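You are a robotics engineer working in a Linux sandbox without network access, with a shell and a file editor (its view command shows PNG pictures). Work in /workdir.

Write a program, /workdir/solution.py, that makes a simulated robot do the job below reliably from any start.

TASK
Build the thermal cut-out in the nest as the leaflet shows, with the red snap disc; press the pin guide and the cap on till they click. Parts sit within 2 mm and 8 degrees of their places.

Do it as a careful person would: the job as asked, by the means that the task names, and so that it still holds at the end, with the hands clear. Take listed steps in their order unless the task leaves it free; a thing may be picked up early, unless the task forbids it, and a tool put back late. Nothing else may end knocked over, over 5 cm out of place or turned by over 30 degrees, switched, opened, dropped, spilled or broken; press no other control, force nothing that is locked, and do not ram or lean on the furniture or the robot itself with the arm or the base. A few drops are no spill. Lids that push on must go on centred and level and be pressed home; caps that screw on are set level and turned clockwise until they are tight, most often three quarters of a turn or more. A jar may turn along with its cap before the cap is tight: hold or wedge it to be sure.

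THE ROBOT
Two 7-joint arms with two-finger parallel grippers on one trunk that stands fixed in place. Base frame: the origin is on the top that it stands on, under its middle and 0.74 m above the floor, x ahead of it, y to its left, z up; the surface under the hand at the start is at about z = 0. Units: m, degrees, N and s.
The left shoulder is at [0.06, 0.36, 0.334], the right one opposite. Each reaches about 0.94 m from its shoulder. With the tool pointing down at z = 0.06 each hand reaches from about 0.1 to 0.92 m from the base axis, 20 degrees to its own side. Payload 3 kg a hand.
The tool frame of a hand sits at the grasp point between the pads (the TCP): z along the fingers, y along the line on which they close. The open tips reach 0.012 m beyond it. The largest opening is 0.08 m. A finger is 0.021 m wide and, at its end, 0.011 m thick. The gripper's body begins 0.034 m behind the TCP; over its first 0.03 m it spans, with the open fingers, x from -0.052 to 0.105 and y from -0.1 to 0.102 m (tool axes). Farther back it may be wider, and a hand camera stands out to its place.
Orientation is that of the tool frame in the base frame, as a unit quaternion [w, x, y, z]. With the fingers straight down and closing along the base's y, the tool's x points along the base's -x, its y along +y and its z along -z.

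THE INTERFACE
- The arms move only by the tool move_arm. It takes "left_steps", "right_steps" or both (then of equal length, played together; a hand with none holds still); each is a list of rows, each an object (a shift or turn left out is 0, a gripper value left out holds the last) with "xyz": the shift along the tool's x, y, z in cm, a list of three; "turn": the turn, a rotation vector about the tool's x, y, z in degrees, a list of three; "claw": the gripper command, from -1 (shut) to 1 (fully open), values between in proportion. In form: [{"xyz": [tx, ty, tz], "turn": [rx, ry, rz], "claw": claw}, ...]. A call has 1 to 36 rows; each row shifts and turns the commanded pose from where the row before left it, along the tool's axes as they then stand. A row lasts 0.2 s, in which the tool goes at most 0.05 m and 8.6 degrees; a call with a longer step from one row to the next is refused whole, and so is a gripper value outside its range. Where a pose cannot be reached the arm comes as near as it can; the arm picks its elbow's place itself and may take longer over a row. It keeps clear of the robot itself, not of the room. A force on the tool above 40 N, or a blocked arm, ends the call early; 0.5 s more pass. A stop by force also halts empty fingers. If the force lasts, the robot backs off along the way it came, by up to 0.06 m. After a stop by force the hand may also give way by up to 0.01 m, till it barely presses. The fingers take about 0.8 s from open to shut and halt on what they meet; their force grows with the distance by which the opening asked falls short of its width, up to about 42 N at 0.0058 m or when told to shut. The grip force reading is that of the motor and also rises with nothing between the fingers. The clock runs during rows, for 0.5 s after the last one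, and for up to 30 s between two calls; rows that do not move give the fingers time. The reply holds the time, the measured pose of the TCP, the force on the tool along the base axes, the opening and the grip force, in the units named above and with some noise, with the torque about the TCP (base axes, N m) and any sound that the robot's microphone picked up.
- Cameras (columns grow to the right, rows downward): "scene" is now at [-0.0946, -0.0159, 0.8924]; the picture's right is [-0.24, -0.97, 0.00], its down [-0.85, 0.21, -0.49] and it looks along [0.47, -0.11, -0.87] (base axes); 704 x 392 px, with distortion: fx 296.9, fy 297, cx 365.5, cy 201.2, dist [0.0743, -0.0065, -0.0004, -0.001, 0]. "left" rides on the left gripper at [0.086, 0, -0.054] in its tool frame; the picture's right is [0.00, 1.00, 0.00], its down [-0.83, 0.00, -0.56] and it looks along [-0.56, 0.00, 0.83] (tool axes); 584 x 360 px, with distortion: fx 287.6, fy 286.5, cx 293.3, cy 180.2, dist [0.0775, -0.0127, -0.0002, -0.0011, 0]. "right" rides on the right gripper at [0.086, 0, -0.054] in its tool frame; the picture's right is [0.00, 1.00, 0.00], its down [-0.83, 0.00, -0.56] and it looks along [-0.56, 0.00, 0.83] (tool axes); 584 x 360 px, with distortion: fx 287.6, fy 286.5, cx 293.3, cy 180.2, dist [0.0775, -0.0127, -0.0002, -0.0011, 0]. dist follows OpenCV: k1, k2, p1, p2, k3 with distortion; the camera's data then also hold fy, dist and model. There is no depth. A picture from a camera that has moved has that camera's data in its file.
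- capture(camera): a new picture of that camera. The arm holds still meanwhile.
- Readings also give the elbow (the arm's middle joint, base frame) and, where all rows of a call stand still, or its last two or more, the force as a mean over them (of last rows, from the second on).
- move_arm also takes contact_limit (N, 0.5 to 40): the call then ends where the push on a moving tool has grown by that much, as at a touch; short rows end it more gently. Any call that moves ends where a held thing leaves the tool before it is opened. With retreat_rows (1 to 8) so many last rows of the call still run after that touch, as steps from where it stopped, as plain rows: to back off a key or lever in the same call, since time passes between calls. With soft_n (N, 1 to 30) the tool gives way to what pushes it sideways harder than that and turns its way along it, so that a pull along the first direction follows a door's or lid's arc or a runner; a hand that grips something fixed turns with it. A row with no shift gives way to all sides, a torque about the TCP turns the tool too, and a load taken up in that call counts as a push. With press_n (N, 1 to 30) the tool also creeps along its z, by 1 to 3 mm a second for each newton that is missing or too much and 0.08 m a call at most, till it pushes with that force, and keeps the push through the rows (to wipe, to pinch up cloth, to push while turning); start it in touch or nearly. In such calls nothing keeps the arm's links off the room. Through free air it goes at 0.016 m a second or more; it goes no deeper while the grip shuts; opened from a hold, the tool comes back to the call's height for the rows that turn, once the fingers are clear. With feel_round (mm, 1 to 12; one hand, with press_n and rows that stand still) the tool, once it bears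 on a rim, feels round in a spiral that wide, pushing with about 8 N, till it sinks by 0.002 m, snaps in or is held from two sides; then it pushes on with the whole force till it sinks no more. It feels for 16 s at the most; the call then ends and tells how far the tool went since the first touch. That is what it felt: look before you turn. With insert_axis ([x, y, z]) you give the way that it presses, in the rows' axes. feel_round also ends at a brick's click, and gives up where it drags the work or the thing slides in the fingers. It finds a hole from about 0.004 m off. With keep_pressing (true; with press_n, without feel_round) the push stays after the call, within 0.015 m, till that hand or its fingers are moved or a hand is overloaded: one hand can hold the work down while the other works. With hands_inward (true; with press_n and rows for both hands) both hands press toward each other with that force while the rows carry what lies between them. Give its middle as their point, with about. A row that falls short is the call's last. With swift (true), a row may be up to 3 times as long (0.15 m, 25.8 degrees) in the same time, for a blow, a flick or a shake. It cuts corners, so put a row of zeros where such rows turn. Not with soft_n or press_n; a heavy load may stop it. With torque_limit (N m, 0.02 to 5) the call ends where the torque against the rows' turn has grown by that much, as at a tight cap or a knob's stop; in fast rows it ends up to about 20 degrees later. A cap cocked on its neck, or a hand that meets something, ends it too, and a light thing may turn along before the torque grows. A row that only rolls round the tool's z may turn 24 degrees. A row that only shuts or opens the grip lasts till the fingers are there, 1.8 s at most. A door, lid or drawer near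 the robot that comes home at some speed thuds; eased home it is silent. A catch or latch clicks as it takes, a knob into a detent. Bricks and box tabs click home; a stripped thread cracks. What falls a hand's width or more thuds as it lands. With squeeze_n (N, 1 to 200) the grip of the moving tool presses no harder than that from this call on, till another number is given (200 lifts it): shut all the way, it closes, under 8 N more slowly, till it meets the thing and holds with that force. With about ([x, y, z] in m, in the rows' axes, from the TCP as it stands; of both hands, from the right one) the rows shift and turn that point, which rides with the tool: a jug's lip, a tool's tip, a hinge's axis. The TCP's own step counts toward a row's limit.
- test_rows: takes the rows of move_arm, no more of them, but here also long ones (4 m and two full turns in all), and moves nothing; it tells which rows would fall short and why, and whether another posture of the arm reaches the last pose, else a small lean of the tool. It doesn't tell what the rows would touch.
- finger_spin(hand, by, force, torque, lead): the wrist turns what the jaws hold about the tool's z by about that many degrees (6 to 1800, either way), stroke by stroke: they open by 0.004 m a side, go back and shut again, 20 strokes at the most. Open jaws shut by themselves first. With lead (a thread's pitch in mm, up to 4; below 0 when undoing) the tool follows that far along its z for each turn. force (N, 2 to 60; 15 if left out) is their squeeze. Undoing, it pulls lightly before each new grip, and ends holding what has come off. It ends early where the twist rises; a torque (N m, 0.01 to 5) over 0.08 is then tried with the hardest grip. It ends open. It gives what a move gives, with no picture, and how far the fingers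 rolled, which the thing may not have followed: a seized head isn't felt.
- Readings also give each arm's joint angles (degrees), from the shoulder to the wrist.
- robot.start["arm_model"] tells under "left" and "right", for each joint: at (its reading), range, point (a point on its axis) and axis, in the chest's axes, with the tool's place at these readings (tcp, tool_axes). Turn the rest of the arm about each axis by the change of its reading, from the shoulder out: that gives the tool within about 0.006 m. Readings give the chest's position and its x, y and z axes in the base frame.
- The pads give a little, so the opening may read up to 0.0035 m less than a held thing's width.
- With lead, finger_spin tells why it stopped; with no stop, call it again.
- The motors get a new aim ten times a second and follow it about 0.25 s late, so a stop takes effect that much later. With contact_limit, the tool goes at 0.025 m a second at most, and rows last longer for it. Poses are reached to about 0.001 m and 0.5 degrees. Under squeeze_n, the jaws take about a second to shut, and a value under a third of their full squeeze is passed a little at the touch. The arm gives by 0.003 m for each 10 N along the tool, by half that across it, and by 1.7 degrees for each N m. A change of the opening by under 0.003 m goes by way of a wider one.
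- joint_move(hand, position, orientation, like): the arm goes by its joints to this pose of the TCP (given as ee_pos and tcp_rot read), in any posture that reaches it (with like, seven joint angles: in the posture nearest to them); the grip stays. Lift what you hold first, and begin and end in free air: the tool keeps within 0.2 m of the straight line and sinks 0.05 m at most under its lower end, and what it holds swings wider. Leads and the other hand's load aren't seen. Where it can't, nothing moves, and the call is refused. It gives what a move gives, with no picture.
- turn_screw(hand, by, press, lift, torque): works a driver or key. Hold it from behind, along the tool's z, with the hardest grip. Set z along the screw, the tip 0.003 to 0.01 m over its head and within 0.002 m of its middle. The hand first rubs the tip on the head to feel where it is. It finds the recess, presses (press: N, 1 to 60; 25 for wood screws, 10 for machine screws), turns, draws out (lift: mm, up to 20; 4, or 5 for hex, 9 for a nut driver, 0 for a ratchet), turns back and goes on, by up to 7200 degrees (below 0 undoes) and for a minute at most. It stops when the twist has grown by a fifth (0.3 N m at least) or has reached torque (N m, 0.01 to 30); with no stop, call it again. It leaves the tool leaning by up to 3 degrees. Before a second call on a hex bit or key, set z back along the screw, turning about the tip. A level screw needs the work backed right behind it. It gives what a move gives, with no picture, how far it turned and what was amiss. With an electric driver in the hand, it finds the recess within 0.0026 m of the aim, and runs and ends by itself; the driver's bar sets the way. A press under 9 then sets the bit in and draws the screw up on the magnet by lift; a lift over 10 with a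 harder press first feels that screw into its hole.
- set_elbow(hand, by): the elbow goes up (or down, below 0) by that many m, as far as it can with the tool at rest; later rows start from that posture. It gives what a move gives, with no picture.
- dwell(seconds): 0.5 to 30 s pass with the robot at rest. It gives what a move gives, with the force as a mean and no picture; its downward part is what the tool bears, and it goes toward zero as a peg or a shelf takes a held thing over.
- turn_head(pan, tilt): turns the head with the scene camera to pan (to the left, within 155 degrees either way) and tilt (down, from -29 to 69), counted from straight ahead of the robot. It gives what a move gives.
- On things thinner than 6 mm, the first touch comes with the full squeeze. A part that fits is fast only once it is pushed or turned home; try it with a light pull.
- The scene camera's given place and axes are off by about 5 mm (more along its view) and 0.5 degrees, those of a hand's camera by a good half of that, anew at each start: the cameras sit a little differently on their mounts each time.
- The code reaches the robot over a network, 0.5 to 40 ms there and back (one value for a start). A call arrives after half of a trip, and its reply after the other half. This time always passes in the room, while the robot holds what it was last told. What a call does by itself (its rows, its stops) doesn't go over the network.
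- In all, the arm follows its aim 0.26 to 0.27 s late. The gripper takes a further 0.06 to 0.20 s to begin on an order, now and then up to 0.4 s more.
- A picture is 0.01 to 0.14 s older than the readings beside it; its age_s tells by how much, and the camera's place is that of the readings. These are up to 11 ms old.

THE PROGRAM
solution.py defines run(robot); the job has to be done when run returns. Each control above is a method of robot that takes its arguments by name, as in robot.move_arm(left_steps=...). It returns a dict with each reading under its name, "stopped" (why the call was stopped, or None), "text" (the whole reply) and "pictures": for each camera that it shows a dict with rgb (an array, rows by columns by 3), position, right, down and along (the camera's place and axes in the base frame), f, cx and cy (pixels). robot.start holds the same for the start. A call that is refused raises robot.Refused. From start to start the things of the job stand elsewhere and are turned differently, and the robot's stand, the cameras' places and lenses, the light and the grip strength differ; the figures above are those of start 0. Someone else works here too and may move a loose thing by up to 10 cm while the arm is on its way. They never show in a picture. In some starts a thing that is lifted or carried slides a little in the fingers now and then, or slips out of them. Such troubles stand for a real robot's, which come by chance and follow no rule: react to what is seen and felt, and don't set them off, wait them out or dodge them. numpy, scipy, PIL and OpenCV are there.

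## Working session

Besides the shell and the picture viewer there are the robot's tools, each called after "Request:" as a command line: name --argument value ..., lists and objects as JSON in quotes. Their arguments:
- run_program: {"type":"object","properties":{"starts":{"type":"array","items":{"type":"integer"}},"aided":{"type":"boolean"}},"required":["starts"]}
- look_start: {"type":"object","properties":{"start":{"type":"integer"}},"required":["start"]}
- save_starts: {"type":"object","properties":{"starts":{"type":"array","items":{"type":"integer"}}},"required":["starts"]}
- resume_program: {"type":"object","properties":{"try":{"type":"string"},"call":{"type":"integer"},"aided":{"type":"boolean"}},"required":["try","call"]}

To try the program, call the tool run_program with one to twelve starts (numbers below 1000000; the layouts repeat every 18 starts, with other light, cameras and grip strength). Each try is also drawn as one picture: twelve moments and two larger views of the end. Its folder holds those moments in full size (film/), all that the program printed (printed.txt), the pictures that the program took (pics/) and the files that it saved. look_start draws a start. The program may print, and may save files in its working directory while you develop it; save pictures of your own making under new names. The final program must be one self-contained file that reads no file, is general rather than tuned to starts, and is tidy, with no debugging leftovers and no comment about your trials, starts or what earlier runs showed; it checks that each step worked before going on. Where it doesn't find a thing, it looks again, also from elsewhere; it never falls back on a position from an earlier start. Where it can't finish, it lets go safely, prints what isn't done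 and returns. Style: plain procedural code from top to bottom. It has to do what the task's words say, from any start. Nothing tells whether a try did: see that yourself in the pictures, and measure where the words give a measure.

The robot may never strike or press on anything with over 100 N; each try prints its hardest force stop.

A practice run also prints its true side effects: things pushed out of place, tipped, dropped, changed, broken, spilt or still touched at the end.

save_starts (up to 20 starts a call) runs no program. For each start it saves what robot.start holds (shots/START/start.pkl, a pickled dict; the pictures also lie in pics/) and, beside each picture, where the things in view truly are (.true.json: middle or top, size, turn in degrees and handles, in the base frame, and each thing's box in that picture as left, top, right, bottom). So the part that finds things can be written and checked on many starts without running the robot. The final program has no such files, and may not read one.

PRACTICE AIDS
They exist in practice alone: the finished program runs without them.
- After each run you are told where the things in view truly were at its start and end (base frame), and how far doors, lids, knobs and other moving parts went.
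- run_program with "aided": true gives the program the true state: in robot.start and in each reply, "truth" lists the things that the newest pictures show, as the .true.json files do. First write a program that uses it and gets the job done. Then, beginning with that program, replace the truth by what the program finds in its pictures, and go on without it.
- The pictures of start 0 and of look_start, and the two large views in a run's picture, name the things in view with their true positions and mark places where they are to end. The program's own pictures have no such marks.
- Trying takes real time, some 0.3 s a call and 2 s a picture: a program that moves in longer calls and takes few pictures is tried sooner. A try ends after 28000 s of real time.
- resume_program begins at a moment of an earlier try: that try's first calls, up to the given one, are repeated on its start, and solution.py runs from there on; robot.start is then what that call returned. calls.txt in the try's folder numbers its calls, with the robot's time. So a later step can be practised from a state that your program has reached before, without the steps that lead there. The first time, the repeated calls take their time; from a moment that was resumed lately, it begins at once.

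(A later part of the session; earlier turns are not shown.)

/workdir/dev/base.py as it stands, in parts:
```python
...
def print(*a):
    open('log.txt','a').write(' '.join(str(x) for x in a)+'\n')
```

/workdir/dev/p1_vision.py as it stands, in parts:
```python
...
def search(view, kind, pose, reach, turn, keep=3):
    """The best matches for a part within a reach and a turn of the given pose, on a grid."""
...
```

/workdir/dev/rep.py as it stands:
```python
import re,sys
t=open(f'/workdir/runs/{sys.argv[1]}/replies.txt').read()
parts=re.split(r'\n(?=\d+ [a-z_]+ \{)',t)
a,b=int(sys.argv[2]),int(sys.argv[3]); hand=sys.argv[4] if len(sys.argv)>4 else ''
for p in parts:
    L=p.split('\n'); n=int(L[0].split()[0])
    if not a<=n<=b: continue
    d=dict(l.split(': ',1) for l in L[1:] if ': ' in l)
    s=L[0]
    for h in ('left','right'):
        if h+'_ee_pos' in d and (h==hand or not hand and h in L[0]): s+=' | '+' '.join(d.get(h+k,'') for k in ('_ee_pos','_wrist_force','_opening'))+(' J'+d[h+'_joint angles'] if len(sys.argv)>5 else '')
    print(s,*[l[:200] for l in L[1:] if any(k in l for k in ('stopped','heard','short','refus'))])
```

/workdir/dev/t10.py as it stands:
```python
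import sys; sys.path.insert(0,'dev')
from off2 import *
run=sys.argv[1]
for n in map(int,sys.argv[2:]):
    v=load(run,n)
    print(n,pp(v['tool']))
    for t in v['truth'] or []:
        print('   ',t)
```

```bash
cd /workdir; python3 dev/sum.py 031 200; grep "pressed" runs/031*/log.txt | sed 's/runs.031_start//; s/.log.txt//' | cut -c1-150
```

```text
== 031_start108 [370 440s 535w] end | lowers 9 placed 7 plans 8 failed tests 21
   [157] plan aside terminal left [ 367.35 -186.25 13.6 -32.3 0. ] to [380. 60.03 0. 97.7 0. ] cost 2.98
   [178] set down terminal [-0.42 0.65 -0.2 -0.14 -0.33 0.16]
   [284] unfold right [ 300.7 -139.6 49.5 -0.46 0. ] [32.18 29.47]
== 031_start109 [366 460s 490w] end | lowers 11 placed 7 plans 8 failed tests 8
   [158] plan aside terminal left [ 193.65 -288.9 16.46 -164.17 22. ] to [ 260. -189.75 0. -34.17 0. ] cost 3.73
   [175] set down terminal [ 0.65 0.55 -0.52 -0.09 -0.19 -0.13]
== 031_start110 [684 811s 887w] end | lowers 50 placed 7 plans 12 failed tests 1
   [133] LOST terminal [ 347.79 -128.41 0. 21. 0. ] [336.9 -43.4 69.7 46.41 0.41]
   [150] RECOVER terminal [342.34 -85.9 ] 4 [ 350.63 -127.21 0.42 21.7 1.99] [-0.03 -0.02 1. ] 0.48
   [174] held terminal opening 10.70 sag 0.00 0.29
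   [186] held terminal opening 10.70 sag 0.00 0.32
   [192] held terminal opening 10.70 sag 0.00 0.32
   [200] held terminal opening 10.70 sag 0.00 0.31
   [206] held terminal opening 10.70 sag 0.00 0.33
   [215] held terminal opening 10.70 sag 0.00 0.30
   [223] held terminal opening 10.70 sag 0.00 0.30
   [232] held terminal opening 10.70 sag 0.00 0.30
   [238] held terminal opening 10.70 sag 0.00 0.30
   [249] held terminal opening 10.70 sag 0.00 0.29
   [255] held terminal opening 10.70 sag 0.00 0.30
   [260] held terminal opening 10.70 sag 0.00 0.30
   [268] held terminal opening 10.70 sag 0.00 0.31
   [270] LOST terminal [ 350.59 -127.67 0. 21.29 0. ] [ 359.4 -117.8 70.9 -162.39 0.51]
   [287] RECOVER terminal [ 355. -122.73] 4 [331.5 -69.91 0.53 -24.13 2.52] [-0.04 0.01 1. ] 0.45
   [310] LOST terminal [332.43 -70.92 0. -24.36 0. ] [318.4 -15.7 71. -62.93 0.36]
   [327] RECOVER terminal [325.42 -43.31] 4 [327.99 -57.92 0.11 -28.89 0.56] [ 0.01 -0.01 1. ] 0.53
   [351] held terminal opening 10.50 sag -0.50 0.35
   [385] held terminal opening 10.70 sag 0.50 0.34
   [397] held terminal opening 10.70 sag 1.50 0.41
   [416] held terminal opening 10.70 sag -1.00 0.33
   [423] held terminal opening 10.70 sag -1.00 0.34
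   [432] held terminal opening 10.70 sag -1.00 0.33
   [438] held terminal opening 10.70 sag 0.00 0.33
   [447] held terminal opening 10.70 sag 0.00 0.31
   [468] held terminal opening 10.70 sag -1.00 0.34
   [483] set down terminal [ 0.54 -0.7 -4.5 0.46 0.14 -0.12]
   [573] held guide opening 38.70 sag 3.50 0.45
   [576] set down guide [ 0.07 0.04 -2.6 -0.07 -0.25 0.09]
== 031_start111 [360 434s 473w] end | lowers 11 placed 7 plans 7 failed tests 0
== 031_start112 [457 544s 540w] end | lowers 12 placed 7 plans 13 failed tests 5
   [93] plan aside body right [183.99 258.97 15.41 156.79 12. ] to [320. 150.14 0. -73.21 0. ] cost 3.62
   [114] set down body [ 0.46 -0.42 -0.59 -0. -0.31 -0.13]
   [188] plan aside terminal left [427.59 49.77 15.41 -9.9 12. ] to [380. 130.14 0. 125.1 0. ] cost 4.74
   [204] set down terminal [ 0.28 -0.83 -0.04 -0.12 -0.09 0.03]
   [237] stopped: stopped in row 7 (left hand): the force on the tool passed its limit at 40 N (the readings are from after the stop); the commanded pose is now the measured one
   [345] hover disc [ 226.6 -173.81 0. -0. 0. ] [ 0.08 -4.35 0. 0. 0. 0. ] 0.03
   [352] found again disc [ 217.48 -103.58 0. -0. 0. ] 0.81
   [354] plan aside disc left [ 217.48 -103.58 13.6 -135. 0. ] to [ 300. -169.86 0. -0. 0. ] cost 1.83
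   [370] set down disc [ 0.89 0.66 -0.1 0.02 0.26 -0.28]
   [450] pressed cap right 15 [-0.6 -0.7 -1.4 -0.03 0.16 -0.04] [-2.7, -1.7, 16.4] True
   [455] placed cap [249.28 11.08 42. 29.93 0. ] [0.19 1.81 0. 0. 0. 0. ] 0.66
== 031_start113 [490 564s 662w] end | lowers 16 placed 7 plans 9 failed tests 44
   [282] plan aside guide left [ 105.38 -54.17 15.41 -163. 12. ] to [ 360. -109.83 0. 117. 0. ] cost 3.06
   [312] set down guide [-0.13 -0.15 0.15 0.25 -0.14 0.06]
   [352] held guide opening 38.60 sag 5.50 0.36
   [355] set down guide [ 0.97 -0.02 -4.7 0.38 0.17 -0.15]
== 031_start114 [425 523s 562w] end | lowers 11 placed 7 plans 9 failed tests 0
   [107] LOST body [222.27 143.96 0. -29.2 0. ] [277.3 15.8 58.1 108.97 0.47]
   [124] RECOVER body [236.03 111.92] 4 [236.71 101.79 0.34 134.63 0.54] [0.01 0. 1. ] 0.70
   [203] plan aside terminal left [ 344.77 41.13 13.6 -150.36 0. ] to [ 380. 60.2 0. -150.36 0. ] cost 2.78
   [223] set down terminal [ 0.41 -0.12 -1.9 0. 0. 0.2 ]
== 031_start115 [366 457s 471w] end | lowers 12 placed 7 plans 8 failed tests 0
   [152] plan aside terminal right [ 464.16 -156.02 13.6 -27.74 0. ] to [ 380. -159.69 0. -17.74 0. ] cost 2.38
   [170] set down terminal [-0.21 -0.04 -0.3 -0.19 -0.14 -0.08]
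== 031_start116 [900 764s 1003w] end | lowers 9 placed 7 plans 18 failed tests 305
   [110] unfold right [ 62.91 69.8 290. 86.33 10. ] [0. 0.]
   [243] plan aside body right [ 69.78 121.05 15.41 176.15 12. ] to [260. 130.01 0. -53.85 0. ] cost 2.83
   [270] set down body [-0.17 0.06 -0.46 -0.13 0.09 -0.04]
   [384] plan aside terminal left [ 72.48 -232.47 22.98 -94.92 30. ] to [ 160. -169.99 0. -129.92 0. ] cost 9.07
   [402] not gripped terminal [ 0.01 0.21 0.2 0. -0.06 0.03]
   [451] plan aside terminal left [ 72.51 -233.19 22.98 -96.27 30. ] to [ 160. -169.99 0. -131.27 0. ] cost 10.06
   [470] not gripped terminal [ 0.08 0.27 0.39 -0.11 -0.05 0.31]
   [519] plan aside terminal left [ 72.65 -233.45 22.98 -96.35 30. ] to [ 160. -169.99 0. -131.35 0. ] cost 11.06
   [539] not gripped terminal [ 0.42 0.34 0.43 0.03 0.05 -0.26]
   [549] plan aside terminal left [ 67.6 -233.28 16.98 -81.21 30. ] to [ 160. -169.99 0. 178.79 0. ] cost 5.74
   [569] set down terminal [ 0.89 0.84 -0.19 0.28 -0.02 0.03]
   [591] not gripped terminal [ -0.07 0.36 -12.8 -0.12 -0.11 0.07]
   [616] not gripped terminal [-0.17 -0.65 -2.7 -0.23 -0.23 -0.01]
   [619] unfold left [ 147. -170.5 33.4 178.74 0.26] [ 0. -0.]
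   [624] plan aside terminal left [ 159.86 -171.14 13.6 178.73 0. ] to [ 160. -149.99 0. -131.27 0. ] cost 1.32
   [646] set down terminal [-0.01 1.07 0.3 0.26 -0.01 0.21]
   [818] hover cap [174.33 120.94 0. -0. 0. ] [-2.34 0.46 0. 0. 0. 0. ] 0.36
   [830] held cap opening 40.20 sag 2.00 0.48
   [833] set down cap [-0.21 -0.16 0.1 -0.11 0.04 0.18]
   [849] hover cap [173.88 120.05 0. -0. 0. ] [-2.57 0.55 0. 0. 0. 0. ] 0.34
108:[293 355s 456w] pressed guide left 15 [-1.41 -0.27  0.3  -0.03 -0.16 -0.53] [-3.7, 2.6, 15.3] True
108:[363 432s 528w] pressed cap left 15 [-0.37  0.77 -0.4   0.19  0.13  0.02] [-3.2, 3.3, 15.8] True
109:[283 365s 410w] pressed guide right 15 [-0.69 -1.33  0.1  -0.07 -0.09  0.01] [-1.5, -2.6, 15.4] True
109:[359 451s 484w] pressed cap right 15 [-0.62  0.26 -0.3   0.05 -0.32 -0.04] [-1.8, -3.1, 13.6] True
110:[608 731s 821w] pressed guide right 15 [-0.85 -1.23  0.1   0.09 -0.07 -0.01] [-1.9, -1.8, 14.5] True
110:[677 803s 881w] pressed cap right 15 [-0.18 -0.39 -0.5   0.09 -0.07 -0.09] [-0.7, -3.8, 16.2] True
111:[275 340s 393w] pressed guide right 15 [-1.23 -1.11 -0.1   0.12  0.34  0.06] [-2.6, -2.6, 14.5] True
111:[353 425s 466w] pressed cap right 15 [ 0.25 -0.05 -0.3  -0.09  0.07 -0.08] [-3.1, -4.3, 15.9] True
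112:[326 395s 404w] pressed guide right 15 [ 0.44 -0.62  0.2  -0.07 -0.09 -0.39] [-1.5, -3.4, 15.2] True
112:[450 535s 534w] pressed cap right 15 [-0.6  -0.7  -1.4  -0.03  0.16 -0.04] [-2.7, -1.7, 16.4] True
113:[403 466s 565w] pressed guide right 15 [-0.44 -0.5   0.1  -0.16 -0.03 -0.19] [-2.5, -6.7, 18.1] True
113:[483 556s 656w] pressed cap right 15 [ 0.23 -0.88 -0.3   0.03 -0.16 -0.07] [-0.5, -3.6, 14.6] True
114:[332 423s 473w] pressed guide left 15 [ 0.5   0.45  0.1  -0.09 -0.07 -0.09] [-4.2, 5.3, 17.9] True
114:[418 515s 557w] pressed cap left 15 [-0.41  0.41 -0.5  -0.27 -0.21 -0.37] [-0.8, 1.8, 13.9] True
115:[287 376s 399w] pressed guide right 15 [-0.78 -0.85  0.1   0.02 -0.16 -0.04] [-1.5, -2.6, 16.5] True
115:[359 449s 465w] pressed cap right 15 [-0.73 -0.53 -0.7   0.16  0.02  0.04] [-1.1, -1.7, 11.5] True
116:[756 597s 872w] pressed guide right 15 [-0.02 -1.3  -0.   -0.12 -0.19 -0.22] [-0.6, -4.2, 15.0] True
116:[893 754s 997w] pressed cap right 15 [-0.3   0.06 -0.3   0.12  0.19  0.27] [-2.1, -4.7, 16.3] True
```

```bash
cd /workdir; sed -n '/^\[22[0-9] /,/^\[26[0-9] /p' runs/031_start112/log.txt | cut -c1-190; python3 dev/rep.py 031_start112 232 240 left J | cut -c1-330; echo; sed -n '/^\[42[0-9] /,$p' runs/031_start112/log.txt | cut -c1-190; python3 dev/rep.py 031_start112 430 451 | cut -c1-230
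```

```text
[220 276s 304w] plan terminal left [371.75 130.61  14.1  -10.09   0.  ] cost 1.33
[225 281s 308w]    seen terminal [384.31 128.65   0.   168.9    0.  ] moved 0.28 score 0.74 0.74
[230 285s 312w] hover terminal [384.76 128.66   0.   169.35   0.  ] [-0.44 -0.09  0.    0.    0.    0.44] 0.79
[236 291s 314w]    settled 5 [-0.23 -0.24 -0.1   0.22 -0.14 -0.02]
[237 293s 315w]    stopped: stopped in row 7 (left hand): the force on the tool passed its limit at 40 N (the readings are from after the stop); the commanded pose is now the measured one
[238 295s 316w] gripped terminal opening 10.70 [ 0.15  0.36  2.   -0.22  0.14 -0.1 ]
[243 300s 321w] held terminal opening 10.70 sag 0.00 0.50
[243 300s 321w]    truth terminal [0.86 0.47 0.22] tilt 0 yaw -0.65
[243 300s 322w] carrier [-0.03  0.3   0.    0.    0.   -0.35] 0.77
[247 304s 325w]    settled 3 [ 0.29  0.16 -0.2  -0.22 -0.35  0.1 ]
[248 305s 326w] lowered [0. 0.] [ -1.66  -0.71 -11.41   0.22   0.51  -0.1 ] [0.2, 0.1, 0.0]
[249 309s 329w] lowered [0. 0.] [-1.39  0.74 -0.1   0.22  0.35 -0.1 ] [-0.8, 0.3, 0.6]
[254 314s 333w] placed terminal [250.56  30.64  22.    89.79   0.  ] [-1.1  -0.74  0.    0.    0.   -0.26] 0.73
[256 314s 334w] plan bridge left [ 163.54 -191.75   19.1  -106.36    0.  ] cost 0.70
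[261 319s 341w]    seen disc [ 226.68 -169.33    0.     -0.      0.  ] moved 0.16 score 0.83 0.83
232 move_arm {'left_steps': 2} | [0.3729, 0.1312, 0.0323] [-0.3, 0.4, -0.7] 0.02 J[15.0, 18.6, 14.1, 154.5, -30.9, 8.6, 48.5]
233 move_arm {'left_steps': 2} | [0.3713, 0.1317, 0.0318] [0.4, 0.0, 0.2] 0.02 J[15.3, 18.6, 13.8, 154.7, -31.2, 8.3, 48.8]
234 move_arm {'left_steps': 2} | [0.3728, 0.1301, 0.034] [-0.7, 0.2, -0.5] 0.02 J[14.5, 18.3, 15.0, 154.4, -30.3, 9.5, 48.0]
235 move_arm {'left_steps': 2} | [0.3729, 0.13, 0.0341] [-0.3, -0.2, -0.4] 0.02 J[14.5, 18.3, 15.0, 154.4, -30.2, 9.5, 48.0]
236 move_arm {'left_steps': 2} | [0.372, 0.1313, 0.033] [-0.1, 0.3, 0.2] 0.02 J[14.7, 18.4, 14.6, 154.5, -30.5, 9.2, 48.2]
237 move_arm {'left_steps': 7, 'contact_limit': 3} | [0.3721, 0.1313, 0.012] [0.0, 0.1, 1.2] 0.0199 J[19.7, 22.6, 8.9, 152.8, -34.3, 6.2, 51.5] stopped in row 7 (left hand): the force on the tool passed its limit at 40 N (the readings are from after the stop); the commanded pose is now the measured one
238 move_arm {'left_steps': 3, 'squeeze_n': 200} | [0.3721, 0.1314, 0.0121] [0.0, -0.1, 0.0] 0.0107 J[19.7, 22.6, 8.9, 152.8, -34.3, 6.2, 51.5]
239 test_rows {'left_steps': 3}
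240 move_arm {'left_steps': 13} | [0.2492, 0.0449, 0.0607] [-0.1, -0.1, -1.6] 0.0107 J[11.7, 13.6, 38.2, 158.5, -38.2, 13.5, -3.0]

[420 496s 498w] hover cap [ 366.11 -122.16    0.     -0.      0.  ] [ 0.16 -0.5   0.    0.    0.    0.  ] 0.74
[422 498s 500w]    settled 1 [-0.32 -0.24  0.   -0.34  0.23  0.03]
[424 501s 502w]    settled 1 [-0.18 -0.1   0.6   0.09 -0.21  0.03]
[425 502s 503w] gripped cap opening 39.60 [ 0.18  0.1  -0.7  -0.09  0.21 -0.03]
[430 506s 509w] held cap opening 39.60 sag -0.50 0.55
[430 506s 509w]    truth cap [ 0.05 -0.58  0.5 ] tilt 0 yaw -0.18
[430 506s 509w] carrier [-1.49  0.29  0.    0.    0.   -0.25] 0.72
[432 509s 512w]    settled 1 [ 0.03  0.14  0.4  -0.06 -0.2  -0.39]
[433 511s 514w] lowered [0. 0.] [-0.42  0.29 -4.4   0.06  0.2   0.23] [0.5, -0.1, 0.9]
[434 512s 516w] lowered [0. 0.] [-0.44  0.19 -4.3   0.06  0.2   0.23] [0.4, -0.4, 1.9]
[444 528s 527w]    sound: heard snap
[449 532s 530w]    settled 5 [ 0.31  0.29 -0.1   0.12 -0.23  0.04]
[450 535s 534w] pressed cap right 15 [-0.6  -0.7  -1.4  -0.03  0.16 -0.04] [-2.7, -1.7, 16.4] True
[455 540s 537w] placed cap [249.28  11.08  42.    29.93   0.  ] [0.19 1.81 0.   0.   0.   0.  ] 0.66
[457 544s 540w] end
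430 capture {'camera': 'left'}
431 move_arm {'left_steps': 1} | [0.2507, 0.0099, 0.0684] [-0.2, -0.7, -0.6] 0.0396
432 move_arm {'left_steps': 2} | [0.2499, 0.0096, 0.0692] [-0.2, -0.4, -1.1] 0.0396
433 move_arm {'left_steps': 9, 'contact_limit': 3} | [0.2502, 0.0091, 0.0622] [0.5, -0.1, 0.9] 0.0396 stopped in row 9 (left hand): the force on the tool changed by as much as was asked; the commanded pose now lies on the row's li
434 move_arm {'left_steps': 2, 'contact_limit': 4} | [0.2501, 0.0091, 0.0621] [0.4, -0.4, 1.9] 0.0396 stopped in row 2 (left hand): the force on the tool changed by as much as was asked; the commanded pose now lies on the row's li
435 move_arm {'left_steps': 3, 'squeeze_n': 200} | [0.2501, 0.0091, 0.0621] [0.1, 0.5, -0.4] 0.0465
436 move_arm {'left_steps': 3} | [0.2489, 0.0094, 0.0918] [-0.7, 0.7, -0.5] 0.0465
437 test_rows {'left_steps': 2}
438 move_arm {'left_steps': 14} | [0.357, 0.4205, 0.3588] [-0.4, 1.0, 0.6] 0.0465
439 move_arm {'right_steps': 3, 'squeeze_n': 200} | [0.3571, -0.4183, 0.3555] [0.4, 0.1, 0.3] 0.0216
440 test_rows {'right_steps': 2}
441 move_arm {'right_steps': 14} | [0.248, 0.0064, 0.0826] [1.1, -0.7, -0.1] 0.0216
442 move_arm {'right_steps': 5, 'contact_limit': 3} | [0.2493, 0.0095, 0.0678] [-0.5, 0.9, -0.6] 0.0216
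443 move_arm {'right_steps': 1} | [0.2492, 0.0096, 0.0675] [0.5, -0.5, 2.1] 0.0216
444 move_arm {'right_steps': 2} | [0.249, 0.0092, 0.0718] [0.1, 0.5, -0.4] 0.0216 heard: snap
445 move_arm {'right_steps': 2} | [0.2493, 0.0092, 0.0725] [0.4, -0.6, 0.2] 0.0216
446 move_arm {'right_steps': 2} | [0.2503, 0.0102, 0.0734] [-0.4, 0.5, 0.5] 0.0216
447 move_arm {'right_steps': 2} | [0.2497, 0.0101, 0.0736] [-0.5, -0.7, -0.3] 0.0216
448 move_arm {'right_steps': 2} | [0.2506, 0.0101, 0.0731] [-0.4, -0.5, -0.5] 0.0216
449 move_arm {'right_steps': 2} | [0.2502, 0.0098, 0.0727] [0.4, -1.0, 0.7] 0.0216
450 move_arm {'right_steps': 12, 'press_n': 15} | [0.2505, 0.0102, 0.0672] [-2.7, -1.7, 16.4] 0.0216
451 move_arm {'right_steps': 2} | [0.2492, 0.0092, 0.0708] [-1.0, -0.2, 0.5] 0.0216
```

```bash
cd /workdir; sed -n '/^\[15[0-9] /,/^\[270 /p' runs/031_start110/log.txt | grep -v settled | cut -c1-170 | head -70
```

```text
[150 207s 308w] RECOVER terminal [342.34 -85.9 ] 4 [ 350.63 -127.21    0.42   21.7     1.99] [-0.03 -0.02  1.  ] 0.48
[154 221s 319w] plan terminal right [ 362.52 -122.48   14.1  -158.3     0.  ] cost 1.63
[159 229s 326w]    seen terminal [ 351.31 -127.23    0.     20.54    0.  ] moved 0.68 score 0.56 0.56
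[159 229s 326w]    seen cap [ 415.8  -166.76    0.     -0.      0.  ] moved 0.99 score 0.77 0.77
[164 233s 330w] hover terminal [ 350.59 -127.67    0.     21.29    0.  ] [-0.83 -0.16  0.    0.    0.    0.75] 0.69
[169 240s 334w] gripped terminal opening 10.70 [-0.32 -0.04 -0.4   0.34  0.06  0.2 ]
[174 246s 341w] held terminal opening 10.70 sag 0.00 0.29
[174 246s 341w]    truth terminal [ 0.73 -0.54 -1.23] tilt 3 yaw -0.08
[174 246s 341w] carrier [-0.27  0.27  0.    0.    0.    0.11] 0.58
[182 255s 349w] lowered [0. 0.] [ 0.16  0.38 -9.5  -0.09 -0.14  0.12] [0.0, 0.1, 0.7]
[183 256s 350w] lowered [0. 0.] [ 0.16 -0.12 -9.5  -0.01 -0.06  0.12] [-0.3, -0.7, 0.4]
[186 258s 352w] held terminal opening 10.70 sag 0.00 0.32
[186 258s 352w]    truth terminal [ 0.8  -0.44 -1.78] tilt 3 yaw -0.16
[188 261s 355w] lowered [-0.2  0.2] [-0.14 -0.02 -9.6  -0.09 -0.14  0.12] [-0.6, 0.2, -0.1]
[189 262s 356w] lowered [-0.2  0.2] [-0.24 -0.32 -9.6   0.07  0.34 -0.37] [-0.3, -0.3, 0.3]
[192 264s 358w] held terminal opening 10.70 sag 0.00 0.32
[192 264s 358w]    truth terminal [ 0.02 -0.46 -1.68] tilt 4 yaw 0.35
[196 269s 362w] lowered [0.  0.4] [-0.24  0.48 -9.4  -0.09 -0.14  0.2 ] [-0.1, 0.1, -0.8]
[197 270s 364w] lowered [0.  0.4] [ 0.16  0.38 -9.5   0.07 -0.14  0.12] [0.6, 0.0, 1.0]
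[200 272s 366w] held terminal opening 10.70 sag 0.00 0.31
[200 272s 366w]    truth terminal [ 0.71 -0.07 -1.  ] tilt 3 yaw -0.16
[202 275s 370w] lowered [-0.6  0.2] [-0.74  0.18 -9.8   0.23  0.34 -0.37] [1.3, 0.8, -0.7]
[203 276s 371w] lowered [-0.6  0.2] [-0.74  0.18 -9.8   0.23  0.34 -0.37] [-0.3, 0.0, 0.4]
[206 278s 374w] held terminal opening 10.70 sag 0.00 0.33
[206 278s 374w]    truth terminal [ 0.62 -0.39 -1.88] tilt 4 yaw 0.35
[212 284s 380w] lowered [ 0.8 -0.2] [  0.97  -0.14 -13.8   -0.34  -0.06   0.2 ] [0.2, 0.3, -0.2]
[215 286s 384w] held terminal opening 10.70 sag 0.00 0.30
[215 286s 384w]    truth terminal [ 0.78  0.08 -0.96] tilt 4 yaw -0.08
[219 290s 388w] lowered [-0.2  0.6] [-0.04  0.08 -9.5  -0.34 -0.06  0.12] [-1.1, 0.7, -0.3]
[220 292s 389w] lowered [-0.2  0.6] [-0.34 -0.02 -9.5  -0.34 -0.06  0.28] [-0.1, 1.0, 0.0]
[223 293s 392w] held terminal opening 10.70 sag 0.00 0.30
[223 293s 392w]    truth terminal [ 0.86 -0.3  -1.23] tilt 4 yaw -0.16
[228 299s 396w] lowered [ 0.2 -0.8] [ 0.36 -0.92 -9.6  -0.34  0.1  -0.37] [0.0, 1.3, 0.1]
[229 300s 397w] lowered [ 0.2 -0.8] [ 0.27 -1.02 -9.59 -0.34  0.1  -0.37] [0.4, 1.2, 1.0]
[232 302s 400w] held terminal opening 10.70 sag 0.00 0.30
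[232 302s 400w]    truth terminal [ 0.76 -0.3  -1.33] tilt 4 yaw 0.35
[234 305s 403w] lowered [0.4 0.6] [ 0.26  0.48 -9.6   0.15 -0.06  0.12] [0.2, -0.3, 0.5]
[235 307s 404w] lowered [0.4 0.6] [ 0.16  0.48 -9.6  -0.01 -0.06  0.12] [-0.1, -1.0, 0.8]
[238 308s 406w] held terminal opening 10.70 sag 0.00 0.30
[238 308s 406w]    truth terminal [ 0.39  0.43 -1.17] tilt 4 yaw -0.16
[246 316s 413w] lowered [-0.8 -0.6] [ -0.83  -0.74 -12.6   -0.09   0.02  -0.04] [0.7, -0.6, 0.6]
[249 318s 416w] held terminal opening 10.70 sag 0.00 0.29
[249 318s 416w]    truth terminal [ 0.79  0.01 -1.46] tilt 4 yaw -0.32
[251 321s 418w] lowered [-0.6  0.8] [-0.44  0.58 -9.7  -0.18 -0.06 -0.04] [0.0, 0.0, 0.2]
[252 323s 420w] lowered [-0.6  0.8] [-0.54  0.48 -9.7  -0.18 -0.06 -0.04] [-0.3, 0.3, 1.3]
[255 324s 424w] held terminal opening 10.70 sag 0.00 0.30
[255 324s 424w]    truth terminal [ 0.39  0.01 -1.56] tilt 4 yaw -0.32
[257 326s 426w] lowered [0.8 0.6] [  1.16   0.56 -13.6    0.39  -0.14  -0.04] [-0.1, -0.2, 0.8]
[260 328s 428w] held terminal opening 10.70 sag 0.00 0.30
[260 328s 428w]    truth terminal [ 0.8   0.32 -1.28] tilt 4 yaw -0.32
[264 333s 434w] lowered [ 0.6 -0.4] [ 0.36 -0.72 -9.8  -0.09  0.02 -0.04] [-0.3, 0.0, -0.2]
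[265 334s 435w] lowered [ 0.6 -0.4] [ 0.26 -0.72 -9.8  -0.09  0.02 -0.04] [-0.1, -0.3, 0.4]
[268 336s 438w] held terminal opening 10.70 sag 0.00 0.31
[268 336s 438w]    truth terminal [ 0.47 -0.2  -1.85] tilt 4 yaw -0.32
[270 340s 442w]    stopped: stopped in row 16 (right hand): the held thing left the tool; the commanded pose is now the measured one
```

```bash
cd /workdir; python3 dev/rep.py 031_start112 221 238 left J | cut -c1-170; python3 dev/t10.py 031_start110 174 186 | cut -c1-600; cat dev/t8.py | head -30
```

```text
221 move_arm {'left_steps': 3, 'squeeze_n': 200} | [0.36, 0.4199, 0.3598] [-0.1, 0.8, -0.1] 0.02 J[-11.0, -46.5, -0.2, 155.1, -0.1, 71.4, -11.3]
222 test_rows {'left_steps': 1}
223 move_arm {'left_steps': 9} | [0.3835, 0.1251, 0.1303] [-0.3, -1.0, 0.5] 0.02 J[4.3, -1.3, 32.0, 156.4, 1.2, 24.8, 25.4]
224 dwell {'seconds': 0.5} | [0.3837, 0.1253, 0.1302] [-0.6, 0.3, 0.6] 0.02 J[4.3, -1.3, 32.0, 156.4, 1.3, 24.6, 25.3]
225 capture {'camera': 'left'}
226 test_rows {'left_steps': 2}
227 move_arm {'left_steps': 3} | [0.3714, 0.132, 0.0533] [0.8, -0.7, 0.9] 0.02 J[9.7, 14.2, 20.6, 156.3, -25.6, 11.4, 43.7]
228 move_arm {'left_steps': 4, 'contact_limit': 4} | [0.3718, 0.131, 0.0341] [0.4, 0.5, -0.3] 0.02 J[14.5, 18.2, 14.8, 154.8, -30.8, 8.8, 47.9]
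229 dwell {'seconds': 0.5} | [0.3719, 0.1312, 0.0343] [-0.2, 1.2, 0.0] 0.02 J[14.5, 18.1, 14.7, 154.8, -30.8, 8.8, 47.9]
230 capture {'camera': 'left'}
231 move_arm {'left_steps': 1} | [0.3719, 0.1311, 0.0343] [-0.4, -0.2, 0.1] 0.02 J[14.6, 18.1, 14.6, 154.8, -30.6, 8.7, 48.3]
232 move_arm {'left_steps': 2} | [0.3729, 0.1312, 0.0323] [-0.3, 0.4, -0.7] 0.02 J[15.0, 18.6, 14.1, 154.5, -30.9, 8.6, 48.5]
233 move_arm {'left_steps': 2} | [0.3713, 0.1317, 0.0318] [0.4, 0.0, 0.2] 0.02 J[15.3, 18.6, 13.8, 154.7, -31.2, 8.3, 48.8]
234 move_arm {'left_steps': 2} | [0.3728, 0.1301, 0.034] [-0.7, 0.2, -0.5] 0.02 J[14.5, 18.3, 15.0, 154.4, -30.3, 9.5, 48.0]
235 move_arm {'left_steps': 2} | [0.3729, 0.13, 0.0341] [-0.3, -0.2, -0.4] 0.02 J[14.5, 18.3, 15.0, 154.4, -30.2, 9.5, 48.0]
236 move_arm {'left_steps': 2} | [0.372, 0.1313, 0.033] [-0.1, 0.3, 0.2] 0.02 J[14.7, 18.4, 14.6, 154.5, -30.5, 9.2, 48.2]
237 move_arm {'left_steps': 7, 'contact_limit': 3} | [0.3721, 0.1313, 0.012] [0.0, 0.1, 1.2] 0.0199 J[19.7, 22.6, 8.9, 152.8, -34.3, 6.2, 51.5] stopped in row 7 (left han
238 move_arm {'left_steps': 3, 'squeeze_n': 200} | [0.3721, 0.1314, 0.0121] [0.0, -0.1, 0.0] 0.0107 J[19.7, 22.6, 8.9, 152.8, -34.3, 6.2, 51.5]
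174 [299.5   26.2   54.4   90.08   0.36]
    {'name': 'ceramic body', 'centre': [0.3, 0.06, 0.028], 'size': [0.068, 0.04, 0.023], 'yaw': -90.0, 'tilt': 0, 'foot_top_z': [0.016, 0.039]}
    {'name': 'terminal block', 'centre': [0.299, 0.038, 0.046], 'size': [0.024, 0.012, 0.014], 'yaw': -90.0, 'tilt': 3, 'foot_top_z': [0.038, 0.054]}
    {'name': 'terminal block', 'centre': [0.419, -0.055, 0.007], 'size': [0.024, 0.012, 0.014], 'yaw': -55.0, 'tilt': 0, 'foot_top_z': [0.0, 0.015]}
    {'name': 'contact bridge', 'centre': [0.455, -0.112, 0.007], 'size': [0.032, 0.01, 0.014], 'yaw': -20.0, 'tilt': 0, 'foot_top_z': [0.0, 0.014]}
    {'name': 'red snap disc', 'centre': [0.346, 0.174, 0.004], 'size': [0.03, 0.03, 0.008], 'yaw': 21.0, 'tilt': 0, 'foot_top_z': [0.0, 0.008]}
    {'name': 'pin guide', 'centre': [0.178, 0.127, 0.006], 'size': [0.046, 0.04, 0.012], 'yaw': -85.0, 'tilt': 0, 'foot_top_z': [0.0, 0.013]}
    {'name': 'sensing cap', 'centre': [0.415, -0.167, 0.006], 'size': [0.041, 0.041, 0.012], 'yaw': -8.0, 'tilt': 0, 'foot_top_z': [0.0, 0.012]}
    {'name': 'blue snap disc', 'centre': [0.42, 0.02, 0.004], 'size': [0.03, 0.03, 0.008], 'yaw': 90.0, 'tilt': 0, 'foot_top_z': [0.0, 0.008]}
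    {'name': 'dial thermometer', 'centre': [0.308, 0.52, 0.041], 'size': [0.034, 0.034, 0.071], 'yaw': -90.0, 'tilt': 0, 'foot_top_z': [0.005, 0.076]}
    {'name': 'leaflet', 'centre': [0.62, 0.094, 0.133], 'size': [0.42, 0.193, 0.265], 'yaw': -91.0, 'tilt': 0, 'foot_top_z': [0.0, 0.265]}
    {'name': 'cartridge heater', 'centre': [0.308, 0.458, 0.03], 'size': [0.014, 0.014, 0.05], 'yaw': -90.0, 'tilt': 0, 'foot_top_z': [0.005, 0.055]}
    {'name': 'thumb nut', 'centre': [0.38, 0.46, 0.008], 'size': [0.028, 0.028, 0.016], 'yaw': 90.0, 'tilt': 0, 'foot_top_z': [0.0, 0.016]}
    {'name': 'sample switch', 'centre': [0.252, 0.454, 0.022], 'size': [0.024, 0.008, 0.019], 'yaw': -90.0, 'tilt': 0, 'foot_top_z': [0.012, 0.031]}
    {'name': 'thumb nut', 'centre': [0.44, 0.46, 0.008], 'size': [0.028, 0.028, 0.016], 'yaw': 90.0, 'tilt': 0, 'foot_top_z': [0.0, 0.016]}
    {'name': 'sample switch', 'centre': [0.252, 0.498, 0.022], 'size': [0.024, 0.008, 0.019], 'yaw': -90.0, 'tilt': 0, 'foot_top_z': [0.012, 0.031]}
    {'name': 'cartridge heater', 'centre': [0.308, 0.582, 0.03], 'size': [0.014, 0.014, 0.05], 'yaw': -90.0, 'tilt': 0, 'foot_top_z': [0.005, 0.055]}
186 [299.4   26.3   51.    90.16   0.26]
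    {'name': 'ceramic body', 'centre': [0.3, 0.059, 0.028], 'size': [0.068, 0.04, 0.023], 'yaw': -90.0, 'tilt': 0, 'foot_top_z': [0.016, 0.039]}
    {'name': 'terminal block', 'centre': [0.299, 0.038, 0.042], 'size': [0.024, 0.012, 0.014], 'yaw': -90.0, 'tilt': 3, 'foot_top_z': [0.034, 0.05]}
    {'name': 'terminal block', 'centre': [0.419, -0.055, 0.007], 'size': [0.024, 0.012, 0.014], 'yaw': -55.0, 'tilt': 0, 'foot_top_z': [0.0, 0.015]}
    {'name': 'contact bridge', 'centre': [0.455, -0.112, 0.007], 'size': [0.032, 0.01, 0.014], 'yaw': -20.0, 'tilt': 0, 'foot_top_z': [0.0, 0.014]}
    {'name': 'red snap disc', 'centre': [0.346, 0.174, 0.004], 'size': [0.03, 0.03, 0.008], 'yaw': 21.0, 'tilt': 0, 'foot_top_z': [0.0, 0.008]}
    {'name': 'pin guide', 'centre': [0.178, 0.127, 0.006], 'size': [0.046, 0.04, 0.012], 'yaw': -85.0, 'tilt': 0, 'foot_top_z': [0.0, 0.013]}
    {'name': 'sensing cap', 'centre': [0.415, -0.167, 0.006], 'size': [0.041, 0.041, 0.012], 'yaw': -8.0, 'tilt': 0, 'foot_top_z': [0.0, 0.012]}
    {'name': 'blue snap disc', 'centre': [0.42, 0.02, 0.004], 'size': [0.03, 0.03, 0.008], 'yaw': 90.0, 'tilt': 0, 'foot_top_z': [0.0, 0.008]}
    {'name': 'dial thermometer', 'centre': [0.308, 0.52, 0.041], 'size': [0.034, 0.034, 0.071], 'yaw': -90.0, 'tilt': 0, 'foot_top_z': [0.005, 0.076]}
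    {'name': 'leaflet', 'centre': [0.62, 0.094, 0.133], 'size': [0.42, 0.193, 0.265], 'yaw': -91.0, 'tilt': 0, 'foot_top_z': [0.0, 0.265]}
    {'name': 'cartridge heater', 'centre': [0.308, 0.458, 0.03], 'size': [0.014, 0.014, 0.05], 'yaw': -90.0, 'tilt': 0, 'foot_top_z': [0.005, 0.055]}
    {'name': 'thumb nut', 'centre': [0.38, 0.46, 0.008], 'size': [0.028, 0.028, 0.016], 'yaw': 90.0, 'tilt': 0, 'foot_top_z': [0.0, 0.016]}
    {'name': 'sample switch', 'centre': [0.252, 0.454, 0.022], 'size': [0.024, 0.008, 0.019], 'yaw': -90.0, 'tilt': 0, 'foot_top_z': [0.012, 0.031]}
    {'name': 'thumb nut', 'centre': [0.44, 0.46, 0.008], 'size': [0.028, 0.028, 0.016], 'yaw': 90.0, 'tilt': 0, 'foot_top_z': [0.0, 0.016]}
    {'name': 'sample switch', 'centre': [0.252, 0.498, 0.022], 'size': [0.024, 0.008, 0.019], 'yaw': -90.0, 'tilt': 0, 'foot_top_z': [0.012, 0.031]}
    {'name': 'cartridge heater', 'centre': [0.308, 0.582, 0.03], 'size': [0.014, 0.014, 0.05], 'yaw': -90.0, 'tilt': 0, 'foot_top_z': [0.005, 0.055]}
import sys,glob,pickle,cv2,numpy as np
# t8.py zoom run:n run:n ...   zoom 0 = whole picture, 1 = around the fingers
z=int(sys.argv[1]); ims=[]
for a in sys.argv[2:]:
    run,n=a.split(':'); n=int(n)
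    run=run.replace('_','_start')
    v=pickle.load(open(glob.glob(f'/workdir/runs/{run}/v{n:03d}.pkl')[0],'rb'))
    im=v['rgb'].copy(); h,w=im.shape[:2]
    if z: im=cv2.resize((255*(im[h-170:,w//2-95:w//2+95]/255.)**.75).astype(np.uint8),(380,340),interpolation=cv2.INTER_CUBIC)
    else: im=cv2.resize(im,(520,320))
    cv2.putText(im,a,(5,20),0,0.6,(255,255,0),2); ims.append(im)
c=4 if z else 3
while len(ims)%c: ims.append(0*ims[0])
cv2.imwrite('/workdir/m1.png',np.vstack([np.hstack(ims[i:i+c]) for i in range(0,len(ims),c)])[...,::-1])
```

```bash
cd /workdir; cat > dev/tries.py <<'E'
import glob,re,sys,collections
C=collections.defaultdict(list)
for pat in sys.argv[1:]:
  for d in sorted(glob.glob(f'runs/{pat}*')):
    try: L=open(d+'/log.txt').read().split('\n')
    except: continue
    kind=None;n=0;first=None;sc=[];tr=[]
    for l in L:
        m=re.search(r'\] gripped (\w+)',l)
        end=re.search(r'\] (placed|set down|LOST) ',l)
        if m: kind=m[1];n=0;sc=[];tr=[];hs=[]
        m=re.search(r'held \w+ opening \S+ sag (\S+) (\S+)',l)
        if m: n+=1; sc.append(float(m[2]))
        m=re.search(r'truth \w+ \[(.*?)\] tilt (\d+)',l)
        if m: tr.append((float(m[1].split()[2]),int(m[2])))
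        if end and kind:
            if n: C[kind].append((n,end[1][0],d[5:].replace('start',''),sc[0],tr[:1],tr[-1:]))
            kind=None
for k,v in C.items():
    print(k,sorted(collections.Counter((a,b) for a,b,*_ in v).items()))
    for e in v:
        if e[0]>3: print('    ',e)
    print('   first scores ok', sorted(e[3] for e in v if e[1]=='p')[:12])
E
python3 dev/tries.py 018 02 03; sed -n '/^\[37[0-9] /,/^\[484 /p' runs/031_start110/log.txt | grep -v settled | cut -c1-120 | head -40
```

```text
body [((1, 'p'), 38), ((1, 's'), 4), ((2, 'p'), 2), ((4, 'p'), 1)]
     (4, 'p', '029_46', 0.52, [(-0.0, 0)], [(0.2, 0)])
   first scores ok [0.33, 0.37, 0.42, 0.43, 0.43, 0.46, 0.46, 0.47, 0.47, 0.47, 0.48, 0.48]
terminal [((1, 'p'), 63), ((1, 's'), 1), ((2, 'p'), 12), ((3, 'p'), 5), ((5, 'p'), 1), ((9, 's'), 1), ((12, 's'), 1), ((13, 'L'), 1), ((13, 's'), 5)]
     (13, 's', '018_4', 0.53, [(-0.15, 0)], [(-1.42, 2)])
     (9, 's', '024_15', 0.57, [(-2.24, 0)], [(-1.78, 1)])
     (13, 's', '027_50', 0.49, [(0.26, 0)], [(0.68, 0)])
     (13, 's', '027_50', 0.63, [(-0.18, 0)], [(0.45, 1)])
     (5, 'p', '028_43', 0.44, [(-0.29, 0)], [(0.3, 0)])
     (13, 's', '029_43', 0.45, [(0.22, 0)], [(-0.45, 3)])
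     (12, 's', '029_52', 0.36, [(-2.0, 5)], [(-2.47, 8)])
     (13, 'L', '031_110', 0.29, [(-1.23, 3)], [(-1.85, 4)])
     (13, 's', '031_110', 0.34, [(-1.62, 5)], [(-2.16, 8)])
   first scores ok [0.33, 0.34, 0.35, 0.36, 0.36, 0.36, 0.37, 0.38, 0.41, 0.42, 0.42, 0.42]
bridge [((1, 'p'), 37), ((2, 'p'), 3)]
   first scores ok [0.41, 0.44, 0.46, 0.49, 0.51, 0.52, 0.52, 0.53, 0.53, 0.54, 0.55, 0.57]
guide [((1, 'p'), 39), ((1, 's'), 3), ((2, 'p'), 1), ((2, 's'), 1)]
   first scores ok [0.37, 0.44, 0.45, 0.48, 0.49, 0.49, 0.51, 0.51, 0.53, 0.55, 0.55, 0.56]
disc [((1, 'p'), 36), ((2, 'p'), 4)]
   first scores ok [0.29, 0.51, 0.55, 0.55, 0.57, 0.57, 0.57, 0.59, 0.59, 0.6, 0.61, 0.62]
cap [((1, 'p'), 39), ((1, 's'), 1), ((2, 'p'), 1)]
   first scores ok [0.3, 0.37, 0.46, 0.48, 0.51, 0.51, 0.52, 0.53, 0.53, 0.54, 0.55, 0.55]
[372 474s 572w] hover terminal [418.45 -55.22   0.   -55.41   0.  ] [-0.58 -0.22  0.    0.    0.   -0.84] 0.71
[380 483s 579w] gripped terminal opening 10.70 [ 0.08  0.32  0.9   0.15 -0.21  0.13]
[385 491s 587w] held terminal opening 10.70 sag 0.50 0.34
[385 491s 587w]    truth terminal [ 0.06  0.24 -1.62] tilt 5 yaw -0.40
[385 491s 587w] carrier [0.46 0.48 0.   0.   0.   0.17] 0.71
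[393 499s 594w] lowered [0. 0.] [ -0.02   0.48 -10.5    0.01   0.05  -0.06] [0.2, -0.4, -0.2]
[394 500s 595w] lowered [0. 0.] [ -0.02   0.48 -10.5    0.01   0.05  -0.06] [0.2, -0.7, 0.7]
[397 502s 598w] held terminal opening 10.70 sag 1.50 0.41
[397 502s 598w]    truth terminal [-0.13 -0.06 -2.84] tilt 8 yaw -0.32
[405 510s 606w] lowered [ 0.  -0.2] [ -0.43  -0.63 -13.5   -0.23  -0.04   0.27] [-0.5, -1.0, -0.6]
[408 512s 610w] held terminal opening 10.70 sag 0.00 0.36
[408 512s 610w]    truth terminal [ 0.09  0.02 -1.66] tilt 8 yaw -0.08
[412 517s 616w] lowered [ 0.2 -0.2] [ 0.19 -0.32 -8.7   0.26 -0.03 -0.3 ] [0.1, 0.1, 0.6]
[413 518s 618w] lowered [ 0.2 -0.2] [ 0.19 -0.42 -8.7   0.26 -0.03 -0.3 ] [-0.8, 0.2, 0.5]
[416 520s 621w] held terminal opening 10.70 sag -1.00 0.33
[416 520s 621w]    truth terminal [-0.12 -0.13 -1.96] tilt 8 yaw 0.35
[418 524s 626w] lowered [-0.2  0. ] [ 0.1  -0.31 -5.8  -0.23 -0.04  0.27] [-0.4, -0.2, -0.7]
[419 525s 627w] lowered [-0.2  0. ] [ 0.   -0.21 -5.4  -0.23 -0.04  0.27] [-0.2, -0.1, -0.4]
[420 526s 628w] lowered [-0.2  0. ] [ 0.   -0.21 -5.3  -0.23 -0.04  0.27] [-0.1, 0.2, 1.0]
[423 528s 631w] held terminal opening 10.70 sag -1.00 0.34
[423 528s 631w]    truth terminal [-0.21  0.12 -1.66] tilt 8 yaw -0.08
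[428 535s 639w] lowered [0.6 0.2] [-0.1   0.19 -5.5  -0.23 -0.04  0.27] [-0.5, -0.1, -1.0]
[429 536s 640w] lowered [0.6 0.2] [ 0.2   0.09 -5.4  -0.23 -0.04  0.27] [0.2, -0.8, 0.5]
[432 538s 645w] held terminal opening 10.70 sag -1.00 0.33
[432 538s 645w]    truth terminal [ 0.69  0.32 -1.86] tilt 8 yaw -0.08
[434 541s 649w] lowered [-0.6  0.2] [-0.81 -0.42 -8.6   0.26 -0.03 -0.3 ] [-0.6, -0.1, 1.0]
[435 542s 650w] lowered [-0.6  0.2] [-0.21 -0.12 -9.    0.26 -0.03 -0.3 ] [-0.4, 0.3, 0.7]
[438 544s 653w] held terminal opening 10.70 sag 0.00 0.33
[438 544s 653w]    truth terminal [ 0.09  0.37 -1.16] tilt 8 yaw 0.35
[443 550s 658w] lowered [-0.8  0.2] [-0.41 -0.52 -8.7  -0.23 -0.04  0.18] [0.3, 0.7, 1.4]
[444 551s 660w] lowered [-0.8  0.2] [-0.41 -0.02 -8.7  -0.23 -0.04  0.18] [-0.5, -0.4, 0.3]
[447 553s 662w] held terminal opening 10.70 sag 0.00 0.31
[447 553s 662w]    truth terminal [ 0.47 -0.65 -1.64] tilt 8 yaw -0.16
[450 556s 664w] lowered [0.8 0.2] [  0.47  -0.13 -14.3    0.26  -0.03   0.18] [0.4, 0.6, 0.7]
[453 558s 666w] held terminal opening 10.70 sag 0.00 0.38
[453 558s 666w]    truth terminal [ 0.38 -0.24 -1.46] tilt 8 yaw -0.16
[459 564s 671w] lowered [0.8 0.4] [  0.96   0.57 -14.3    0.26  -0.03  -0.3 ] [0.1, -0.9, 0.4]
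[462 566s 673w] held terminal opening 10.70 sag 0.00 0.37
[462 566s 673w]    truth terminal [-0.11  0.07 -1.86] tilt 8 yaw 0.35
[464 569s 676w] lowered [-0.8  0.4] [-0.91  0.28 -8.9  -0.23 -0.04  0.18] [-0.1, -0.4, 0.1]
```

```bash
cd /workdir; python3 dev/t8.py 1 031_110:174 031_110:351 031_110:385 031_110:416 031_112:243 031_110:397 031_110:468 031_110:215; cat dev/off2.py
```

```text
import pickle,glob,json,sys,time,os
for f in ('p0_head','p1_vision','p2_find','p2b_fallen','p3_robot','p4_routes','p5_task'):
    exec(compile(open(f'/workdir/dev/{f}.py').read(),f,'exec'))
np.set_printoptions(precision=2,suppress=True,linewidth=170)
def note(*a): pass
def pp(pose): return np.r_[pose[:3, 3], yaw_of(pose), np.degrees(np.arccos(np.clip(abs(pose[2, 2]), 0, 1)))].round(2)
def load(run,n):
    v=pickle.load(open(glob.glob(f'/workdir/runs/{run}*/v{n:03d}.pkl')[0],'rb'))
    v['image']=cv2.GaussianBlur(v['rgb'].astype(np.float32),(0,0),0.7); v['maps']={}
    return v
def numbers(run): return sorted(int(os.path.basename(f)[1:-4]) for f in glob.glob(f'/workdir/runs/{run}*/v*.pkl'))
def overlay(v,items,centre=None,half=(100,75),zoom=4,gamma=0.8,matches=False):
    c=project(v,(items[0][1][:3,3] if centre is None else np.array(centre,float))[None])[0]
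    x0,y0=int(c[0]-half[0]),int(c[1]-half[1])
    M=np.array([[zoom,0,-x0*zoom+(zoom-1)/2],[0,zoom,-y0*zoom+(zoom-1)/2]],float)
    im=cv2.warpAffine((255*(v['rgb']/255.)**gamma).astype(np.uint8),M,(2*half[0]*zoom,2*half[1]*zoom),flags=cv2.INTER_CUBIC)
    keep=v['blockers']
    for i,(k,p) in enumerate(items):
        v['blockers']=[(SHAPES[a],b) for j,(a,b) in enumerate(items) if j!=i]
        _,px,_=visible_edges(v,k,p)
        for q in px: cv2.circle(im,tuple(np.rint((M@[*q,1])*16).astype(int)),16,[(255,0,0),(0,255,0),(0,128,255),(255,0,255)][i%4],-1,cv2.LINE_AA,4)
    v['blockers']=keep
    return im
def save(name,ims,cols=2):
    while len(ims)%cols: ims.append(0*ims[0])
    cv2.imwrite(name,np.vstack([np.hstack(ims[i:i+cols]) for i in range(0,len(ims),cols)])[...,::-1])
```

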